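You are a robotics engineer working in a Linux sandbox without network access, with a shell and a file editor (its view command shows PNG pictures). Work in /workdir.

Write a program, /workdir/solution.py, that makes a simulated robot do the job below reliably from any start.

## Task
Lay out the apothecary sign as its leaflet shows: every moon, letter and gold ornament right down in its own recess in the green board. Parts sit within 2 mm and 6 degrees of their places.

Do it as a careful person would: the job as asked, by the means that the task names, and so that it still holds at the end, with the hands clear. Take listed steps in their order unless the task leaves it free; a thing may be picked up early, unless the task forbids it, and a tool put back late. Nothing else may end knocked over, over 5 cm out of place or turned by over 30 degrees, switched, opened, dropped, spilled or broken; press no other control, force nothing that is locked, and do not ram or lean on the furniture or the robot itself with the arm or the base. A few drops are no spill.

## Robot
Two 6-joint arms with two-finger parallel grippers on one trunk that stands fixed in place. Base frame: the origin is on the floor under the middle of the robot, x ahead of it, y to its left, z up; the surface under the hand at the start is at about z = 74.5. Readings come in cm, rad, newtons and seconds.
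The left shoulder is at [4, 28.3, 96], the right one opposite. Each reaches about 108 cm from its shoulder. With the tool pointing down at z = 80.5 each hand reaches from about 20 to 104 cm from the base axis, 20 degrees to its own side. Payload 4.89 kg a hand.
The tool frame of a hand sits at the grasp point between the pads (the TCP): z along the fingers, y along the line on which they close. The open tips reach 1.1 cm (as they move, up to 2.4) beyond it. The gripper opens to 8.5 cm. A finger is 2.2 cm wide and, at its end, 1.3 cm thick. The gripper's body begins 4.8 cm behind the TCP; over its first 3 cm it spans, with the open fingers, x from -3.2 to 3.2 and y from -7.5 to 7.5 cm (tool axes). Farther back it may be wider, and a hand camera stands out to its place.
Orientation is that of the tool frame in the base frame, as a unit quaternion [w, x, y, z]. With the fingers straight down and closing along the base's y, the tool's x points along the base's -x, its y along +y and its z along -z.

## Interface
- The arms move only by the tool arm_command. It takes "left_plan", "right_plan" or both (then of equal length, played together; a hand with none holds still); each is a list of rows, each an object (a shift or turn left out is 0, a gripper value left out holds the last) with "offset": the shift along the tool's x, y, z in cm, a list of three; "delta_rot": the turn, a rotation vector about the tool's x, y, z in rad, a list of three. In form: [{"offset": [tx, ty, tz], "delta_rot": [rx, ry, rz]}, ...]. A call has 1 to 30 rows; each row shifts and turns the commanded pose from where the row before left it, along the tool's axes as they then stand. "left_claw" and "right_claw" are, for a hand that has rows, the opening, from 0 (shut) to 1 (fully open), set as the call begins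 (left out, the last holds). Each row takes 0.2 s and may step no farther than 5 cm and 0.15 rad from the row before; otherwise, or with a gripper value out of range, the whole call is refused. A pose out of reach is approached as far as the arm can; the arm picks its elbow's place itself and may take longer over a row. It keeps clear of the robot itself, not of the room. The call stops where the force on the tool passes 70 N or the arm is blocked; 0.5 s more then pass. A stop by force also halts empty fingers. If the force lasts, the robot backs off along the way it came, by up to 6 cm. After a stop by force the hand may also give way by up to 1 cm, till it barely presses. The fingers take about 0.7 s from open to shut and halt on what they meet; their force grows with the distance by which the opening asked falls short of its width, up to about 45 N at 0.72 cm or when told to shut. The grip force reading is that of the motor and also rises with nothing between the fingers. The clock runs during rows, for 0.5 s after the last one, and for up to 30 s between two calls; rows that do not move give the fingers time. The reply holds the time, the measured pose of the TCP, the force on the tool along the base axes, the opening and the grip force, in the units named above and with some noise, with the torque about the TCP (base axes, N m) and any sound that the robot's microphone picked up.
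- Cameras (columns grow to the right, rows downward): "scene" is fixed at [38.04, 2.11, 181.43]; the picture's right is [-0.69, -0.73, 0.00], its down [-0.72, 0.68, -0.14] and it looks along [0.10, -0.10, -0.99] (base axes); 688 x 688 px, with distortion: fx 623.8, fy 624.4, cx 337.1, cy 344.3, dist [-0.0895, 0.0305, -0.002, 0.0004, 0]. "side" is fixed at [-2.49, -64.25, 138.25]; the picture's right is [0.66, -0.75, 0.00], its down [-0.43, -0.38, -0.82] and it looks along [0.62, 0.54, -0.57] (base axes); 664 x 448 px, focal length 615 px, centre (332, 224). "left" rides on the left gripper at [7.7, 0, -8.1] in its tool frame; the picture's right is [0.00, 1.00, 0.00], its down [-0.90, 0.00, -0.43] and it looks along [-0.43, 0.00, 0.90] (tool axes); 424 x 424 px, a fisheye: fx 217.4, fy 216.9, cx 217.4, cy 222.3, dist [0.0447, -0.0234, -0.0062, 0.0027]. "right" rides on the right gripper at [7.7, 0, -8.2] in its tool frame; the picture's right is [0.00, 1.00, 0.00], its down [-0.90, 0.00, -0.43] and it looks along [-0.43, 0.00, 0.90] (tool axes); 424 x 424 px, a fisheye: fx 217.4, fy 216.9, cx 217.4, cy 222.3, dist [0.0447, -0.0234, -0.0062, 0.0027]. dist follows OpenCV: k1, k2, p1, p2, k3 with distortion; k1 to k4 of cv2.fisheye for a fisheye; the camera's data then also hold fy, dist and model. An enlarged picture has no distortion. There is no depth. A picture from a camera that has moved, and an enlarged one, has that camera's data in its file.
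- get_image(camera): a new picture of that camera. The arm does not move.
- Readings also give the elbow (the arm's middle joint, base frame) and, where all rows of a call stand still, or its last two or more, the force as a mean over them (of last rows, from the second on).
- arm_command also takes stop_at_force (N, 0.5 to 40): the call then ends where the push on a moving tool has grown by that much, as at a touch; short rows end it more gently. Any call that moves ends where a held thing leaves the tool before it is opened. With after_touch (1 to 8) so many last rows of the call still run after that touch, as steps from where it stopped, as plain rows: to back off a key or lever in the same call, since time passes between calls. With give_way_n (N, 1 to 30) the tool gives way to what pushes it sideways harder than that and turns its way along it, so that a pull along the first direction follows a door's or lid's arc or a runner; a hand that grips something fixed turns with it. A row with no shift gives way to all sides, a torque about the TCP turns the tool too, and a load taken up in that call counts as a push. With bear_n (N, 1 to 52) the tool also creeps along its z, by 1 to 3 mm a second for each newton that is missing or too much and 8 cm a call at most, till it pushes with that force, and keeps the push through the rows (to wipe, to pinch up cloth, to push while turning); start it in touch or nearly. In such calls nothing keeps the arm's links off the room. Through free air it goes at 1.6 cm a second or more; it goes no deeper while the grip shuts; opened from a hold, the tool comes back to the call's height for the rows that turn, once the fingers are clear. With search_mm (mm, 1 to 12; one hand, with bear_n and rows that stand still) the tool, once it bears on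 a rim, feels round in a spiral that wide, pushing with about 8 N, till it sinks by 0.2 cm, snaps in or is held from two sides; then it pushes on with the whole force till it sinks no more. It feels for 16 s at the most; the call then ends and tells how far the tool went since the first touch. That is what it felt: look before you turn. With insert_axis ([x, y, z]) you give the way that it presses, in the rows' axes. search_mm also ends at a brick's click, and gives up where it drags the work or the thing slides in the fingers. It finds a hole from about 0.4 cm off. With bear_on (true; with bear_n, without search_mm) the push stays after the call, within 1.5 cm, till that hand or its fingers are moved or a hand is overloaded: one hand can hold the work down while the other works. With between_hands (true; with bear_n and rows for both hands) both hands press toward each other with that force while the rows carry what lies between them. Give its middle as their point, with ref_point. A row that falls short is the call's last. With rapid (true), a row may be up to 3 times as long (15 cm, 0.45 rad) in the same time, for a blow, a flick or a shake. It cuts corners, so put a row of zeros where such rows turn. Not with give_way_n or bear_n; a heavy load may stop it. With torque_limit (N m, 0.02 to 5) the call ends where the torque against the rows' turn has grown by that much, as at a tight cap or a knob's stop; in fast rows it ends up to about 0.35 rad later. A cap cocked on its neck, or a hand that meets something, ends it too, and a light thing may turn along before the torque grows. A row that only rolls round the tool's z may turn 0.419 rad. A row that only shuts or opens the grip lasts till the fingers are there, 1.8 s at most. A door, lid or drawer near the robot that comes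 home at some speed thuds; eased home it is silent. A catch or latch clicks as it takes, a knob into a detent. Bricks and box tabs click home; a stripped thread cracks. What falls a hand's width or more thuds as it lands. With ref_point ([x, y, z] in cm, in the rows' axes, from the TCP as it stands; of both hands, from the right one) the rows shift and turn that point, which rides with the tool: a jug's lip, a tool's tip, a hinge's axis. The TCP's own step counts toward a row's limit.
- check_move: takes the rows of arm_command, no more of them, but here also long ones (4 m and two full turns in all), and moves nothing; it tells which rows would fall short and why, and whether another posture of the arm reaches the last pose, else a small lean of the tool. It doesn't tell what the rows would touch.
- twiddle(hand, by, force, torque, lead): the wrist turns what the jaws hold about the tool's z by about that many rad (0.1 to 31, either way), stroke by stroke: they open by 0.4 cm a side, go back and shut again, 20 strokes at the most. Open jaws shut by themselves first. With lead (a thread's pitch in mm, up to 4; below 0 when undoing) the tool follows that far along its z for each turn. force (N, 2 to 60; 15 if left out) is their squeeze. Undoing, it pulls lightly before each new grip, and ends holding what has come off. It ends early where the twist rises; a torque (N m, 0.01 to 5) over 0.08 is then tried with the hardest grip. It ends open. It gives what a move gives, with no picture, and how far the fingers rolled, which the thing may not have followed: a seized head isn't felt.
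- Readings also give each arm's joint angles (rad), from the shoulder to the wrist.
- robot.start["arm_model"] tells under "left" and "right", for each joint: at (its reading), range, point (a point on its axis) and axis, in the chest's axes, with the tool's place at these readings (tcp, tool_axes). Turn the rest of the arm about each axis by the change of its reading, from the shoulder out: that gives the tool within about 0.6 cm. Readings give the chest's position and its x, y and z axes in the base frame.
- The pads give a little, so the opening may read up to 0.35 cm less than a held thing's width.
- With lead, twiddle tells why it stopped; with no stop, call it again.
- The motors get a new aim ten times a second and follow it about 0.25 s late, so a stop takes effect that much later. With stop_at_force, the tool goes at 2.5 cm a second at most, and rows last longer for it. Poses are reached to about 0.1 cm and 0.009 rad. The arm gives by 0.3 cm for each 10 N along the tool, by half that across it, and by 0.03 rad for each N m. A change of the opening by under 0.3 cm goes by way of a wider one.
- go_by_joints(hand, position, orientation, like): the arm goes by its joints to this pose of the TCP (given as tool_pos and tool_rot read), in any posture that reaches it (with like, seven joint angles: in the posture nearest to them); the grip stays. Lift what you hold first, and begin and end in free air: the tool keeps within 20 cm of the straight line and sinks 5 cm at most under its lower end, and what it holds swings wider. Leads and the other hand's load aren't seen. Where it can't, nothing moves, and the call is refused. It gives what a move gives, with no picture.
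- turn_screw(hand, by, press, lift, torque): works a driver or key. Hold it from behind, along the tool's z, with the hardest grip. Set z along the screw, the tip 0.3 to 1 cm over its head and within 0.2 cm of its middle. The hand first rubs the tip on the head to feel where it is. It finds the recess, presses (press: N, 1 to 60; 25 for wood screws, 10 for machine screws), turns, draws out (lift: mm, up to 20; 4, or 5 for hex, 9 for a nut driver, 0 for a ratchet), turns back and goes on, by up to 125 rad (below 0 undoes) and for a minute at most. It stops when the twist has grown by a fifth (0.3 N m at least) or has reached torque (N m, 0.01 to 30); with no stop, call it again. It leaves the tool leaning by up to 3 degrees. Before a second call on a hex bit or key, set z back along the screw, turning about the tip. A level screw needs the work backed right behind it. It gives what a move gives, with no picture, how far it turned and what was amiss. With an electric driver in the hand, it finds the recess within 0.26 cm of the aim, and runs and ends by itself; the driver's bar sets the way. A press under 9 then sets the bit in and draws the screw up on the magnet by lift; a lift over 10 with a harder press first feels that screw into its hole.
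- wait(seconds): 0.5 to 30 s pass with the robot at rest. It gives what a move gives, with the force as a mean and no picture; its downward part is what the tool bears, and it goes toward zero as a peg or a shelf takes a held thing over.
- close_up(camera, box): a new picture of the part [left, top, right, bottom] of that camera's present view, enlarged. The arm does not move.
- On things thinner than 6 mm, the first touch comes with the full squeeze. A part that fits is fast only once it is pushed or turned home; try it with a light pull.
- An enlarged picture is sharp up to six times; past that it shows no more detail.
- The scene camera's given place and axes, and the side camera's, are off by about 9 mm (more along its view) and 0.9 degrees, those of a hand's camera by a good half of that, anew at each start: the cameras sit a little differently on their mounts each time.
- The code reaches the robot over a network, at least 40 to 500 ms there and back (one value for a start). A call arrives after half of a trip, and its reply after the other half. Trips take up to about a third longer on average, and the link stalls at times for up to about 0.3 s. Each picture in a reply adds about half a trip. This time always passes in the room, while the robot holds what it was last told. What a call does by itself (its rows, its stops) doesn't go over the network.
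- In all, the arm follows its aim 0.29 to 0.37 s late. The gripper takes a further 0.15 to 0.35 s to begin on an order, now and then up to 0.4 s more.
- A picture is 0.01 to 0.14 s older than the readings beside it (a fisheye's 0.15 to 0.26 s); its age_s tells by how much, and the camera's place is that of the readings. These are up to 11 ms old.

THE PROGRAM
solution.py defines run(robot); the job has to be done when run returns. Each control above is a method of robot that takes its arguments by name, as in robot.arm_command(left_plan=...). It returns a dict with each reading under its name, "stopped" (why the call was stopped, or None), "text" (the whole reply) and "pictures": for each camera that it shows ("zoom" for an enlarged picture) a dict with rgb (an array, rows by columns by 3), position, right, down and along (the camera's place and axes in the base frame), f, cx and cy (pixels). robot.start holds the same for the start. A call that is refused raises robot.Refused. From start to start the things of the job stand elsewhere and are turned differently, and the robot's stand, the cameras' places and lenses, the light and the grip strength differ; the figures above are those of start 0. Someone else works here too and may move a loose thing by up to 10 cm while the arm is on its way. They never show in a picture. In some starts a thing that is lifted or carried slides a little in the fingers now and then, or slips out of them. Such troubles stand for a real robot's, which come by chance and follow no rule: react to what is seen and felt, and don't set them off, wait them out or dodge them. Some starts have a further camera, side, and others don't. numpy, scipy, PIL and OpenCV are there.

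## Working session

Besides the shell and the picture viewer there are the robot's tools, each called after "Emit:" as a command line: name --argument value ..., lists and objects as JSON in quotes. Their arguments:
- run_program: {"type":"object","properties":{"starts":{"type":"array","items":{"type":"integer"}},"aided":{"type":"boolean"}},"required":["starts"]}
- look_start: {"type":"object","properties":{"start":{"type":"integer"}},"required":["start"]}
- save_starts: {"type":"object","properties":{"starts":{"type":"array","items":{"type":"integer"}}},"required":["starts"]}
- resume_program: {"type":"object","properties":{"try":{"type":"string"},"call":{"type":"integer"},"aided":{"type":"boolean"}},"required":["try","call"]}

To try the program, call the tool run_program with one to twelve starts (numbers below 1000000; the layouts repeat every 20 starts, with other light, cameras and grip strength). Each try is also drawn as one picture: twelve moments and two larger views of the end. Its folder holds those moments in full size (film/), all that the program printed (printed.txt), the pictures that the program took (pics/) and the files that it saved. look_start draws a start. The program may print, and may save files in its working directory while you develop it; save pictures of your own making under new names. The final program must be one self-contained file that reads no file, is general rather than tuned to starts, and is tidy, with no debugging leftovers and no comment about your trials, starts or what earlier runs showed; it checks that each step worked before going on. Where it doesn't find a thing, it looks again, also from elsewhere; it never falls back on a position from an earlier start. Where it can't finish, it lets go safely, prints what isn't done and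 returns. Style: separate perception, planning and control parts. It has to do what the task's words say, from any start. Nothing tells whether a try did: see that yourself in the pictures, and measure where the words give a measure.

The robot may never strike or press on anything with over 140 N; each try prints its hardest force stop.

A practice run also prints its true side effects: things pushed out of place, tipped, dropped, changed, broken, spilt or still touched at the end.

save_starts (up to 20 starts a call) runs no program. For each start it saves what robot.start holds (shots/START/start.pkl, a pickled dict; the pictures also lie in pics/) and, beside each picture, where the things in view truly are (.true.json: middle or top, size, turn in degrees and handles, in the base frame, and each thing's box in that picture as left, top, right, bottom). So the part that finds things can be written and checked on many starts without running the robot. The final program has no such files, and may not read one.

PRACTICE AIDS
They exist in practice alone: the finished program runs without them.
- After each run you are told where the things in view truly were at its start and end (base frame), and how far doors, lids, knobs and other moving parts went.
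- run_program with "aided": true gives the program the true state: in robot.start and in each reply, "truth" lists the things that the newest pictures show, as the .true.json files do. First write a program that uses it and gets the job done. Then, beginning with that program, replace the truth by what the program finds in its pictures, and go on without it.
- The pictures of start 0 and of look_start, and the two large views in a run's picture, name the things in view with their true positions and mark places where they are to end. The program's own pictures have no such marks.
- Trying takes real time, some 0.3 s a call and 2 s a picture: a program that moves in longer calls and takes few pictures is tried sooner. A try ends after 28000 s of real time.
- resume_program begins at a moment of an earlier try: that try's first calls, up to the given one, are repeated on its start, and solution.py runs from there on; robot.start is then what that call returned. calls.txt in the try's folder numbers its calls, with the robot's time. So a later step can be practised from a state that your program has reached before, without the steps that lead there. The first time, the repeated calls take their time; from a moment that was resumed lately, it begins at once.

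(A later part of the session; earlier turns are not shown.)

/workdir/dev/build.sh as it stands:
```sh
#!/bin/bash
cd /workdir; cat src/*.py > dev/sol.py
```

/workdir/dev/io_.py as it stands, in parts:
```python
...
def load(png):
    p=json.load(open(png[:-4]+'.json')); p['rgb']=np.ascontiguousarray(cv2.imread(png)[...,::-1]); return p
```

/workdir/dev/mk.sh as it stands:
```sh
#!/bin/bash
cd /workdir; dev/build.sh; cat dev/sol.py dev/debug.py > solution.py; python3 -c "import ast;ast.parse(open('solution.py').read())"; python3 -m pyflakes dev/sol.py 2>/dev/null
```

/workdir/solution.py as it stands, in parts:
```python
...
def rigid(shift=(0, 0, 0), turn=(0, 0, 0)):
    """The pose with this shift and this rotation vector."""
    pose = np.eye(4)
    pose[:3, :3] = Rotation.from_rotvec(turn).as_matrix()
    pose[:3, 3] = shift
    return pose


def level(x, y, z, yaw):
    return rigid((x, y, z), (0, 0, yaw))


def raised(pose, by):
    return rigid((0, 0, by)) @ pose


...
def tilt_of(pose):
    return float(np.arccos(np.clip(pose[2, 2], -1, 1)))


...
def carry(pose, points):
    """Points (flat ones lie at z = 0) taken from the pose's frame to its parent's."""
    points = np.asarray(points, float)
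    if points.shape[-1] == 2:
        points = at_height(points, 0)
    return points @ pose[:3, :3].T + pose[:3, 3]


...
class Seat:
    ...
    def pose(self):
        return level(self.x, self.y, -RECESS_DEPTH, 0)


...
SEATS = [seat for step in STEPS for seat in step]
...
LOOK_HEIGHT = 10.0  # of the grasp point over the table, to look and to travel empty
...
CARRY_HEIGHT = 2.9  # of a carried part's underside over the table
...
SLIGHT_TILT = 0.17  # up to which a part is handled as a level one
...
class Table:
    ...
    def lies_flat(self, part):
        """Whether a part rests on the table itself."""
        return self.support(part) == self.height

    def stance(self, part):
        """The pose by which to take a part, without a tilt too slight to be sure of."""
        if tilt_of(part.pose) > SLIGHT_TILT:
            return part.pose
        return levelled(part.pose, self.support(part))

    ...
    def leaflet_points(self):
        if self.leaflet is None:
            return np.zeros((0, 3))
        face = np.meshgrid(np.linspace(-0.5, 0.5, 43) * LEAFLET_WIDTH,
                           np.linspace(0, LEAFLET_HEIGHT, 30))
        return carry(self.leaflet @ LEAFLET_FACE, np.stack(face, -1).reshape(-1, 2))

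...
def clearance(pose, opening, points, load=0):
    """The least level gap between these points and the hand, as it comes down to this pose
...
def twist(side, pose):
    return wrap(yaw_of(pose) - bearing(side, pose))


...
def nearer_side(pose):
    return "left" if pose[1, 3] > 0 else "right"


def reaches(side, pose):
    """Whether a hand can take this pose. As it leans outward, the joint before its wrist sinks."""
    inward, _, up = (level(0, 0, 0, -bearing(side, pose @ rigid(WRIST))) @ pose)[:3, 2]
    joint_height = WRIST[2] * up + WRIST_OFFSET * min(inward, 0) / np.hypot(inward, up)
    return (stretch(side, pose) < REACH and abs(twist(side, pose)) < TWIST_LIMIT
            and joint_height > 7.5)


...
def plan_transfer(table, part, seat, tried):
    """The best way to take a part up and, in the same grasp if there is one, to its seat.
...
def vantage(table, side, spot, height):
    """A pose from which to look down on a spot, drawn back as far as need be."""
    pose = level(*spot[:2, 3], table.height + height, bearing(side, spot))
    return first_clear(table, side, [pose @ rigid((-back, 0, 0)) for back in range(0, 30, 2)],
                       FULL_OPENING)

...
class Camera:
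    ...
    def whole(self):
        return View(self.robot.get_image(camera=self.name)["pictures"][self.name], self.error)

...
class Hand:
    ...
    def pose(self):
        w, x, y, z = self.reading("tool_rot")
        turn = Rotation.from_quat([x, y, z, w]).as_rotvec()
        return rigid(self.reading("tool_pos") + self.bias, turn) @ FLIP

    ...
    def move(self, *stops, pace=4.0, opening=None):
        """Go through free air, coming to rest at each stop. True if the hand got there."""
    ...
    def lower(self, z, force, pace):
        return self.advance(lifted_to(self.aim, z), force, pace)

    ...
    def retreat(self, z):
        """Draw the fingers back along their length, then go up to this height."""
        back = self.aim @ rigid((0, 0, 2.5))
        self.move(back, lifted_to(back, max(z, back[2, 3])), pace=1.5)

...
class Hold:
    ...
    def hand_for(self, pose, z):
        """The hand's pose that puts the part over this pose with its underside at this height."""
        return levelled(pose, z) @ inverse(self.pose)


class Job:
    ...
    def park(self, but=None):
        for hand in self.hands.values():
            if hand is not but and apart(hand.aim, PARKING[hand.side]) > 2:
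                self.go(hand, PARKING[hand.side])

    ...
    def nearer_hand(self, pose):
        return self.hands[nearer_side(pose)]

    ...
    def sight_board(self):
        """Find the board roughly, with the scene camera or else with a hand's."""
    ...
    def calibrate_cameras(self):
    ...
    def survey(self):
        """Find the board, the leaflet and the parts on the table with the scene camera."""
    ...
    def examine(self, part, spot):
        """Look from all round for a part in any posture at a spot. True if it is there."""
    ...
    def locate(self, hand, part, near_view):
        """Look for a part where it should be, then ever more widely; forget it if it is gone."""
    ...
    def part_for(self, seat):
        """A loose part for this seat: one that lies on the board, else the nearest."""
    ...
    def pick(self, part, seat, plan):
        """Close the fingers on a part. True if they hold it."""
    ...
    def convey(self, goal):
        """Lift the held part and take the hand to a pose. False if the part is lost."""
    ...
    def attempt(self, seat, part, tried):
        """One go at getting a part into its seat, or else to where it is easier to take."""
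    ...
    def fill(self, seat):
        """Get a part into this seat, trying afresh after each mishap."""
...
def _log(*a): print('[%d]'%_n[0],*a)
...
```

```bash
cd /workdir && cat > dev/gather.py <<'E'

# ---- lets parts go over the board while moving, and records the views of how they land
_LIMIT=900
def _true(shape,near):
    k=shape.name.lower()
    names={'crescent':'crescent moon','thin crescent':'thin crescent moon','thick crescent':'thick crescent moon'}
    c=[x for x in _S.get('truth') or [] if x['name']==names.get(k,k) or x['name']=='sign '+k]
    return min(c,key=lambda x:np.linalg.norm(np.array(x['centre'][:2])-near)) if c else None
def _fling(j,seat,part,rng):
    t=j.table; part.pose=t.stance(part); plan=plan_transfer(t,part,seat,[])
    if plan is None or not j.pick(part,seat,plan): return None
    h=j.hold; hand=h.hand
    for _ in range(99):
        s=SEATS[rng.integers(3,14)]; xy=(t.board@s.pose)[:2,3]+rng.normal(0,.7,2); a=rng.uniform(0,6.3); d=np.array([np.cos(a),np.sin(a),0])
        goal=h.hand_for(level(*xy,0,rng.uniform(0,6.3)),t.height+CARRY_HEIGHT+.3)@rigid(turn=(rng.normal(0,.2),rng.normal(0,.1),0))
        if reaches(hand.side,goal) and abs(twist(hand.side,goal))<2.2 and clearance(goal,8,t.leaflet_points(),4)>6: break
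    if j.convey(rigid(-2.5*d)@goal):
        hand.move(rigid(4*d)@raised(goal,1),pace=1.7,opening=h.grasp.width+.5)
        j.hold=None; hand.retreat(t.height+LOOK_HEIGHT)
    j.park(); j.scene.whole(); x=_true(part.shape,xy)
    return x
def _do(j):
    j.sight_board(); j.calibrate_cameras(); j.survey(); t=j.table
    rng=np.random.default_rng(int(abs(t.board[0,3]*1e4))%99991)
    for i in rng.choice([0,6,8,9,10],2,replace=False): j.fill(SEATS[i])
    for i,n in CASES:
        seat=SEATS[i]; part=None if seat in t.filled else j.part_for(seat)
        if part is None or not j.locate(j.nearer_hand(part.pose),part,vantage(t,nearer_side(part.pose),part.pose,LOOK_HEIGHT)): continue
        for k in range(n):
            x=_fling(j,seat,part,rng)
            if x is None: _log('NO FLING'); break
            c=np.array(x['centre'])
            if x['tilt']%180<3 and not part.shape.handed and False: continue
            part.pose=level(*c[:2],t.height,0); ok=j.examine(part,c+[*rng.normal(0,.3,2),0])
            x=_true(part.shape,c[:2]) or x
            good=ok and np.linalg.norm(carry(part.pose,[0,0,.65])-x['centre'])<.5
            _log('SAMPLE',{'shape':part.shape.name,'truth':x,'good':bool(good),'board':t.board.round(4).tolist(),'others':[(p.shape.name,p.pose.round(3).tolist()) for p in t.parts if p is not part]})
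            if not good: t.loose.remove(part); break
            if tilt_of(part.pose)>SLIGHT_TILT:
                _loc=Job.locate; Job.locate=lambda *a:True; j.attempt(seat,part,[]); Job.locate=_loc
                if not j.locate(j.nearer_hand(part.pose),part,vantage(t,nearer_side(part.pose),part.pose,LOOK_HEIGHT)) or not t.lies_flat(part): break
Job.do=_do
E
dev/mk.sh; sed "s/CASES/[(3,5),(4,4),(5,2),(12,2)]/" dev/gather.py >> solution.py; python3 - <<'E'
import json,glob
print(json.load(open(glob.glob('/workdir/shots/0/pics/*scene*.true.json')[0])).__repr__()[:900])
E
```

```text
{'time_s': 0.0, 'things': [{'name': 'recessed sign board', 'centre': [61.2, -7.5, 75.2], 'size': [36.0, 28.0, 1.3], 'yaw': -90.0, 'tilt': 0, 'foot_top_z': [74.5, 75.8], 'box': [210, 214, 421, 421]}, {'name': 'full moon', 'centre': [46.1, 30.1, 75.1], 'size': [4.4, 4.4, 1.3], 'yaw': 55.0, 'tilt': 0, 'foot_top_z': [74.5, 75.8], 'box': [176, 491, 203, 519]}, {'name': 'gibbous moon', 'centre': [44.1, -37.6, 75.1], 'size': [3.3, 4.4, 1.3], 'yaw': 88.0, 'tilt': 0, 'foot_top_z': [74.5, 75.8], 'box': [470, 236, 493, 259]}, {'name': 'half moon', 'centre': [56.3, -47.7, 75.1], 'size': [2.2, 4.4, 1.3], 'yaw': -46.0, 'tilt': 0, 'foot_top_z': [74.5, 75.8], 'box': [461, 155, 487, 170]}, {'name': 'thick crescent moon', 'centre': [47.0, 14.4, 75.1], 'size': [1.9, 4.3, 1.3], 'yaw': -65.0, 'tilt': 0, 'foot_top_z': [74.5, 75.8], 'box': [243, 428, 267, 444]}, {'name': 'crescent moon', 'centre': [58.6, -32.5
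```

Emit:
run_program --starts '[0,12,3,4,5,8]' --aided true

```text
start 0: the program ran to its end; ended at 538 s after 236 calls; force stops 0; side effects: none; picture: runs/023_start0/film.png
truly, at the start (base frame, cm): recessed sign board middle [61.2, -7.5, 75.2], turned -90.0 degrees; full moon middle [46.1, 30.1, 75.1], turned 55.0 degrees; gibbous moon middle [44.1, -37.6, 75.1], turned 88.0 degrees; half moon middle [56.3, -47.7, 75.1], turned -46.0 degrees; thick crescent moon middle [47.0, 14.4, 75.1], turned -65.0 degrees; crescent moon middle [58.6, -32.5, 75.1], turned 25.0 degrees; thin crescent moon middle [54.1, 19.8, 75.1], turned -30.0 degrees; sign letter a middle [70.6, 20.7, 75.1], turned 7.0 degrees; sign letter f middle [60.2, 14.0, 75.1], turned -81.0 degrees; sign letter a middle [54.0, -40.8, 75.1], turned 32.0 degrees; sign letter e middle [55.8, 29.9, 75.1], turned -9.0 degrees; sign letter r middle [46.3, 22.9, 75.1], turned -178.0 degrees; sign letter i middle [63.0, -41.2, 75.1], turned 57.0 degrees; sign letter e middle [51.9, -29.1, 75.1], turned -154.0 degrees; sign letter s middle [50.0, -35.0, 75.1], turned -64.0 degrees; gold scroll middle [72.9, -36.6, 75.2], turned -162.0 degrees
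truly, at the end (base frame, cm): recessed sign board middle [61.2, -7.5, 75.2], turned -90.0 degrees; full moon middle [46.1, 30.1, 75.1], turned 55.0 degrees; gibbous moon middle [44.1, -37.6, 75.1], turned 88.0 degrees; half moon middle [56.3, -47.7, 75.1], turned -46.0 degrees; thick crescent moon middle [64.7, -13.1, 76.2], turned 152.0 degrees; crescent moon middle [58.2, -9.2, 76.4], turned -123.0 degrees; thin crescent moon middle [63.0, -16.6, 76.3], turned 42.0 degrees; sign letter a middle [70.6, 20.7, 75.1], turned 7.0 degrees; sign letter f middle [58.0, -14.0, 76.3], turned -117.0 degrees; sign letter a middle [54.0, -40.8, 75.1], turned 32.0 degrees; sign letter e middle [55.8, 29.9, 75.1], turned -9.0 degrees; sign letter r middle [46.3, 22.9, 75.1], turned -178.0 degrees; sign letter i middle [60.7, -10.6, 75.7], turned 90.0 degrees; sign letter e middle [51.9, -29.1, 75.1], turned -154.0 degrees; sign letter s middle [60.7, -17.3, 75.7], turned -90.0 degrees; gold scroll middle [72.9, -36.6, 75.2], turned -162.0 degrees
ss.
Not done: the letter E is not in its recess.
Not done: the letter F is not in its recess.
Not done: the letter A is not in its recess.
Not done: the gold crest is not in its recess.
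Not done: the left gold scroll is not in its recess.
Not done: the right gold scroll is not in its recess.
cpu 97
...................................................................................................
...................................................................................................
...................................................................................................
...................................................................................................
...................................................................................................
...................................................................................................
...................................................................................................
...................................................................................................
...................................................................................................
...................................................................................................
...................................................................................................
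...................................................................................................
...................................................................................................
...................................................................................................
...................................................................................................
...................................................................................................
...................................................................................................
...................................................................................................
...................................................................................................
...................................................................................................
...................................................................................................
...................................................................................................

start 12: the program ran to its end; ended at 669 s after 297 calls; force stops 0; side effects: none; picture: runs/023_start12/film.png
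truly, at the start (base frame, cm): recessed sign board middle [66.2, 7.5, 75.2], turned -90.0 degrees; full moon middle [50.6, 48.1, 75.1], turned 114.0 degrees; gibbous moon middle [62.3, -25.6, 75.1], turned -38.0 degrees; half moon middle [53.2, -23.5, 75.1], turned -160.0 degrees; thick crescent moon middle [52.5, 30.8, 75.1], turned -179.0 degrees; crescent moon middle [59.4, -18.2, 75.1], turned -157.0 degrees; thin crescent moon middle [60.5, 34.8, 75.1], turned -93.0 degrees; sign letter a middle [65.8, 43.7, 75.1], turned 180.0 degrees; sign letter f middle [61.4, 29.5, 75.1], turned -90.0 degrees; sign letter a middle [52.7, -30.5, 75.1], turned -174.0 degrees; sign letter e middle [56.4, 42.2, 75.1], turned -80.0 degrees; sign letter r middle [53.5, 36.7, 75.1], turned -164.0 degrees; sign letter i middle [78.7, -23.9, 75.1], turned -18.0 degrees; sign letter e middle [65.8, -19.3, 75.1], turned -16.0 degrees; sign letter s middle [53.2, -13.9, 75.1], turned 94.0 degrees; gold scroll middle [78.7, -16.7, 75.2], turned -77.0 degrees
truly, at the end (base frame, cm): recessed sign board middle [66.3, 7.4, 75.2], turned -90.0 degrees; full moon middle [50.6, 48.1, 75.1], turned 114.0 degrees; gibbous moon middle [62.3, -25.6, 75.1], turned -38.0 degrees; half moon middle [53.2, -23.5, 75.1], turned -160.0 degrees; thick crescent moon middle [59.8, 0.2, 76.3], turned 70.0 degrees; crescent moon middle [66.9, 10.8, 76.2], turned -164.0 degrees; thin crescent moon middle [60.3, 2.2, 76.2], turned 5.0 degrees; sign letter a middle [65.8, 43.7, 75.1], turned 180.0 degrees; sign letter f middle [66.7, 17.2, 76.3], turned 63.0 degrees; sign letter a middle [52.7, -30.5, 75.1], turned -174.0 degrees; sign letter e middle [56.4, 42.2, 75.1], turned -80.0 degrees; sign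 letter r middle [53.5, 36.7, 75.1], turned -164.0 degrees; sign letter i middle [65.7, 4.3, 75.7], turned 90.0 degrees; sign letter e middle [65.8, -19.3, 75.1], turned -16.0 degrees; sign letter s middle [65.8, -2.4, 75.7], turned -89.0 degrees; gold scroll middle [78.7, -16.7, 75.2], turned -77.0 degrees
s.
Not done: the letter E is not in its recess.
Not done: the letter F is not in its recess.
Not done: the letter A is not in its recess.
Not done: the gold crest is not in its recess.
Not done: the left gold scroll is not in its recess.
Not done: the right gold scroll is not in its recess.
cpu 117
...................................................................................................
...................................................................................................
...................................................................................................
...................................................................................................
...................................................................................................
...................................................................................................
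...................................................................................................
...................................................................................................
...................................................................................................
...................................................................................................
...................................................................................................
...................................................................................................
...................................................................................................
...................................................................................................
...................................................................................................
...................................................................................................
...................................................................................................
...................................................................................................
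...................................................................................................
...................................................................................................
...................................................................................................
...................................................................................................

start 3: the program ran to its end; ended at 506 s after 219 calls; force stops 0; side effects: none; picture: runs/023_start3/film.png
truly, at the start (base frame, cm): recessed sign board middle [56.2, -2.5, 75.2], turned -90.0 degrees; full moon middle [45.3, 34.6, 75.1], turned 51.0 degrees; gibbous moon middle [44.9, -34.6, 75.1], turned -17.0 degrees; half moon middle [50.4, -41.9, 75.1], turned 11.0 degrees; thick crescent moon middle [37.5, 18.6, 75.1], turned -51.0 degrees; crescent moon middle [58.5, -25.2, 75.1], turned -171.0 degrees; thin crescent moon middle [52.1, 30.2, 75.1], turned -38.0 degrees; sign letter a middle [71.1, 34.4, 75.1], turned -124.0 degrees; sign letter f middle [54.4, 20.5, 75.1], turned -51.0 degrees; sign letter a middle [44.2, -42.9, 75.1], turned -102.0 degrees; sign letter e middle [57.2, 35.5, 75.1], turned 104.0 degrees; sign letter r middle [44.2, 20.4, 75.1], turned -173.0 degrees; sign letter i middle [59.9, -42.3, 75.1], turned 131.0 degrees; sign letter e middle [52.9, -31.3, 75.1], turned -109.0 degrees; sign letter s middle [46.4, -28.2, 75.1], turned -142.0 degrees; gold scroll middle [62.8, -32.0, 75.2], turned 90.0 degrees
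truly, at the end (base frame, cm): recessed sign board middle [56.2, -2.5, 75.2], turned -90.0 degrees; full moon middle [45.3, 34.6, 75.1], turned 51.0 degrees; gibbous moon middle [44.9, -34.6, 75.1], turned -17.0 degrees; half moon middle [50.4, -41.9, 75.1], turned 11.0 degrees; thick crescent moon middle [50.1, 28.1, 75.5], turned -180.0 degrees; crescent moon middle [57.4, -2.3, 76.3], turned 77.0 degrees; thin crescent moon middle [52.1, -8.4, 76.2], turned 151.0 degrees; sign letter a middle [71.1, 34.4, 75.1], turned -124.0 degrees; sign letter f middle [49.6, -5.5, 76.2], turned -111.0 degrees; sign letter a middle [44.2, -42.9, 75.1], turned -102.0 degrees; sign letter e middle [57.2, 35.5, 75.1], turned 104.0 degrees; sign letter r middle [44.2, 20.4, 75.1], turned -173.0 degrees; sign letter i middle [55.7, -5.6, 75.7], turned -90.0 degrees; sign letter e middle [55.7, -8.5, 75.7], turned -90.0 degrees; sign letter s middle [46.4, -28.2, 75.1], turned -142.0 degrees; gold scroll middle [62.8, -32.0, 75.2], turned 90.0 degrees
ss.
Not done: the letter E is not in its recess.
Not done: the letter F is not in its recess.
Not done: the letter A is not in its recess.
Not done: the gold crest is not in its recess.
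Not done: the left gold scroll is not in its recess.
Not done: the right gold scroll is not in its recess.
cpu 88
...................................................................................................
...................................................................................................
...................................................................................................
...................................................................................................
...................................................................................................
...................................................................................................
...................................................................................................
...................................................................................................
...................................................................................................
...................................................................................................
...................................................................................................
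...................................................................................................
...................................................................................................
...................................................................................................
...................................................................................................
...................................................................................................
...................................................................................................
...................................................................................................
...................................................................................................
...................................................................................................
...................................................................................................
...................................................................................................

start 4: the program ran to its end; ended at 760 s after 345 calls; force stops 0; side effects: none; picture: runs/023_start4/film.png
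truly, at the start (base frame, cm): recessed sign board middle [56.2, 2.5, 75.2], turned -90.0 degrees; full moon middle [42.2, 43.0, 75.1], turned -46.0 degrees; gibbous moon middle [46.7, -30.5, 75.1], turned -85.0 degrees; half moon middle [55.0, -38.9, 75.1], turned -56.0 degrees; thick crescent moon middle [39.4, 27.8, 75.1], turned -62.0 degrees; crescent moon middle [51.2, -19.5, 75.1], turned 120.0 degrees; thin crescent moon middle [57.3, 32.2, 75.1], turned -14.0 degrees; sign letter a middle [51.6, 32.1, 75.1], turned -81.0 degrees; sign letter f middle [48.2, 25.8, 75.1], turned -43.0 degrees; sign letter a middle [39.4, -33.6, 75.1], turned -32.0 degrees; sign letter e middle [59.1, 43.0, 75.1], turned -99.0 degrees; sign letter r middle [44.5, 36.1, 75.1], turned 91.0 degrees; sign letter i middle [70.1, -29.5, 75.1], turned 45.0 degrees; sign letter e middle [46.3, -24.4, 75.1], turned -72.0 degrees; sign letter s middle [40.2, -24.1, 75.1], turned -51.0 degrees; gold scroll middle [58.2, -24.6, 75.2], turned -105.0 degrees
truly, at the end (base frame, cm): recessed sign board middle [56.2, 2.4, 75.2], turned -90.0 degrees; full moon middle [42.2, 43.0, 75.1], turned -46.0 degrees; gibbous moon middle [46.7, -30.5, 75.1], turned -85.0 degrees; half moon middle [55.0, -38.9, 75.1], turned -56.0 degrees; thick crescent moon middle [56.1, 9.5, 76.5], turned -34.0 degrees; crescent moon middle [49.7, -9.6, 76.3], turned -84.0 degrees; thin crescent moon middle [58.3, 1.1, 76.2], turned -168.0 degrees; sign letter a middle [51.6, 32.1, 75.1], turned -81.0 degrees; sign letter f middle [57.8, 12.8, 76.3], turned -135.0 degrees; sign letter a middle [39.4, -33.6, 75.1], turned -32.0 degrees; sign letter e middle [59.1, 43.0, 75.1], turned -99.0 degrees; sign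 letter r middle [44.5, 36.1, 75.1], turned 91.0 degrees; sign letter i middle [55.7, -0.7, 75.7], turned 90.0 degrees; sign letter e middle [46.3, -24.4, 75.1], turned -72.0 degrees; sign letter s middle [55.7, -7.4, 75.7], turned -90.0 degrees; gold scroll middle [58.2, -24.6, 75.2], turned -105.0 degrees
s.
Not done: the letter E is not in its recess.
Not done: the letter F is not in its recess.
Not done: the letter A is not in its recess.
Not done: the gold crest is not in its recess.
Not done: the left gold scroll is not in its recess.
Not done: the right gold scroll is not in its recess.
cpu 121
...................................................................................................
...................................................................................................
...................................................................................................
...................................................................................................
...................................................................................................
...................................................................................................
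...................................................................................................
...................................................................................................
...................................................................................................
...................................................................................................
...................................................................................................
...................................................................................................
...................................................................................................
...................................................................................................
...................................................................................................
...................................................................................................
...................................................................................................
...................................................................................................
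...................................................................................................
...................................................................................................
...................................................................................................
...................................................................................................

start 5: the program ran to its end; ended at 736 s after 340 calls; force stops 0; side effects: none; picture: runs/023_start5/film.png
truly, at the start (base frame, cm): recessed sign board middle [66.6, -2.5, 75.2], turned -90.0 degrees; full moon middle [58.2, 35.3, 75.1], turned -13.0 degrees; gibbous moon middle [54.9, -36.6, 75.1], turned -77.0 degrees; half moon middle [60.6, -43.0, 75.1], turned -78.0 degrees; thick crescent moon middle [49.2, 19.0, 75.1], turned -2.0 degrees; crescent moon middle [58.8, -25.4, 75.1], turned 88.0 degrees; thin crescent moon middle [64.8, 28.8, 75.1], turned -67.0 degrees; sign letter a middle [70.5, 31.1, 75.1], turned -82.0 degrees; sign letter f middle [61.5, 21.5, 75.1], turned -73.0 degrees; sign letter a middle [47.9, -34.0, 75.1], turned 173.0 degrees; sign letter e middle [64.3, 34.5, 75.1], turned -178.0 degrees; sign letter r middle [53.4, 29.5, 75.1], turned 79.0 degrees; sign letter i middle [67.1, -35.5, 75.1], turned 108.0 degrees; sign letter e middle [69.9, -24.8, 75.1], turned -4.0 degrees; sign letter s middle [49.1, -26.8, 75.1], turned 169.0 degrees; gold scroll middle [74.1, -31.9, 75.2], turned -7.0 degrees
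truly, at the end (base frame, cm): recessed sign board middle [66.6, -2.5, 75.2], turned -90.0 degrees; full moon middle [58.2, 35.3, 75.1], turned -13.0 degrees; gibbous moon middle [54.9, -36.6, 75.1], turned -77.0 degrees; half moon middle [60.6, -43.0, 75.1], turned -78.0 degrees; thick crescent moon middle [64.5, -4.1, 76.2], turned -85.0 degrees; crescent moon middle [67.7, 8.2, 76.4], turned -170.0 degrees; thin crescent moon middle [58.8, -5.2, 76.0], turned -162.0 degrees; sign letter a middle [70.5, 31.1, 75.1], turned -82.0 degrees; sign letter f middle [68.2, -8.7, 76.2], turned 35.0 degrees; sign letter a middle [47.9, -34.0, 75.1], turned 173.0 degrees; sign letter e middle [64.3, 34.5, 75.1], turned -178.0 degrees; sign letter r middle [53.4, 29.5, 75.1], turned 79.0 degrees; sign letter i middle [66.1, -5.6, 75.7], turned -88.0 degrees; sign letter e middle [69.9, -24.8, 75.1], turned -4.0 degrees; sign letter s middle [66.1, -12.3, 75.7], turned -90.0 degrees; gold scroll middle [74.1, -31.9, 75.2], turned -7.0 degrees
s.
Not done: the letter E is not in its recess.
Not done: the letter F is not in its recess.
Not done: the letter A is not in its recess.
Not done: the gold crest is not in its recess.
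Not done: the left gold scroll is not in its recess.
Not done: the right gold scroll is not in its recess.
cpu 131
...................................................................................................
...................................................................................................
...................................................................................................
...................................................................................................
...................................................................................................
...................................................................................................
...................................................................................................
...................................................................................................
...................................................................................................
...................................................................................................
...................................................................................................
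...................................................................................................
...................................................................................................
...................................................................................................
...................................................................................................
...................................................................................................
...................................................................................................
...................................................................................................
...................................................................................................
...................................................................................................
...................................................................................................
...................................................................................................

start 8: the program ran to its end; ended at 509 s after 230 calls; force stops 0; side effects: none; picture: runs/023_start8/film.png
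truly, at the start (base frame, cm): recessed sign board middle [53.7, 1.5, 75.2], turned -90.0 degrees; full moon middle [43.4, 32.2, 75.1], turned -173.0 degrees; gibbous moon middle [34.7, -30.2, 75.1], turned -81.0 degrees; half moon middle [48.2, -34.3, 75.1], turned -124.0 degrees; thick crescent moon middle [34.6, 19.8, 75.1], turned 86.0 degrees; crescent moon middle [40.1, -22.2, 75.1], turned -91.0 degrees; thin crescent moon middle [50.1, 35.6, 75.1], turned 172.0 degrees; sign letter a middle [63.6, 41.0, 75.1], turned 70.0 degrees; sign letter f middle [38.0, 24.9, 75.1], turned 91.0 degrees; sign letter a middle [36.6, -38.9, 75.1], turned 58.0 degrees; sign letter e middle [42.5, 38.5, 75.1], turned -73.0 degrees; sign letter r middle [35.9, 41.7, 75.1], turned 142.0 degrees; sign letter i middle [56.6, -33.1, 75.1], turned -179.0 degrees; sign letter e middle [49.9, -23.5, 75.1], turned -46.0 degrees; sign letter s middle [35.5, -13.5, 75.1], turned 92.0 degrees; gold scroll middle [60.2, -22.6, 75.2], turned 162.0 degrees
truly, at the end (base frame, cm): recessed sign board middle [53.7, 1.5, 75.2], turned -90.0 degrees; full moon middle [43.4, 32.2, 75.1], turned -173.0 degrees; gibbous moon middle [34.7, -30.2, 75.1], turned -81.0 degrees; half moon middle [47.7, 4.4, 75.7], turned -90.0 degrees; thick crescent moon middle [53.8, -10.9, 76.2], turned 115.0 degrees; crescent moon middle [56.0, -6.2, 76.2], turned 161.0 degrees; thin crescent moon middle [47.9, 31.8, 75.1], turned 104.0 degrees; sign letter a middle [63.6, 41.0, 75.1], turned 70.0 degrees; sign letter f middle [48.0, -4.2, 76.2], turned -162.0 degrees; sign letter a middle [36.6, -38.9, 75.1], turned 58.0 degrees; sign letter e middle [42.5, 38.5, 75.1], turned -73.0 degrees; sign letter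 r middle [35.9, 41.7, 75.1], turned 142.0 degrees; sign letter i middle [56.6, -33.1, 75.1], turned -179.0 degrees; sign letter e middle [53.2, -4.4, 75.7], turned -90.0 degrees; sign letter s middle [35.5, -13.5, 75.1], turned 92.0 degrees; gold scroll middle [60.2, -22.6, 75.2], turned 162.0 degrees
ss.
Not done: the letter E is not in its recess.
Not done: the letter F is not in its recess.
Not done: the letter A is not in its recess.
Not done: the gold crest is not in its recess.
Not done: the left gold scroll is not in its recess.
Not done: the right gold scroll is not in its recess.
cpu 96
...................................................................................................
...................................................................................................
...................................................................................................
...................................................................................................
...................................................................................................
...................................................................................................
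...................................................................................................
...................................................................................................
...................................................................................................
...................................................................................................
...................................................................................................
...................................................................................................
...................................................................................................
...................................................................................................
...................................................................................................
...................................................................................................
...................................................................................................
...................................................................................................
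...................................................................................................
...................................................................................................
...................................................................................................
...................................................................................................
```

```bash
cd /workdir; ls; ls dev | head -80; ls -d */ | head; wc -l src/*; ls tries 2>/dev/null | tail -20
```

```text
dev
pics
runs
shots
solution.py
src
start0
board1.py
board2.py
board3.py
build.sh
cal0.pkl
cal1.pkl
cam.py
debug.py
drop.py
ed.py
ends.py
expA.py
expB.py
flip.py
gather.py
io_.py
lib0.py
mk.sh
mkdrop.sh
mkresume.py
mktumble.sh
mont.py
odd.py
p1.py
parts1.py
parts2.py
poses5.pkl
r1.py
resume_head.py
rl.py
shapes.pkl
show.py
sol.py
t1.py
t10.py
t11.py
t12.py
t13.py
t14.py
t15.py
t16.py
t17.py
t18.py
t19.py
t2.py
t20.py
t21.py
t22.py
t23.py
t24.py
t25.py
t26.py
t27.py
t28.py
t29.py
t3.py
t4.py
t5.py
t6.py
t7.py
t8.py
t9.py
thin.py
tumble.py
dev/
pics/
runs/
shots/
src/
start0/
  298 src/10_kit.py
  236 src/20_see.py
  326 src/30_find.py
  438 src/40_plan.py
  148 src/50_control.py
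  482 src/60_job.py
 1928 total
```

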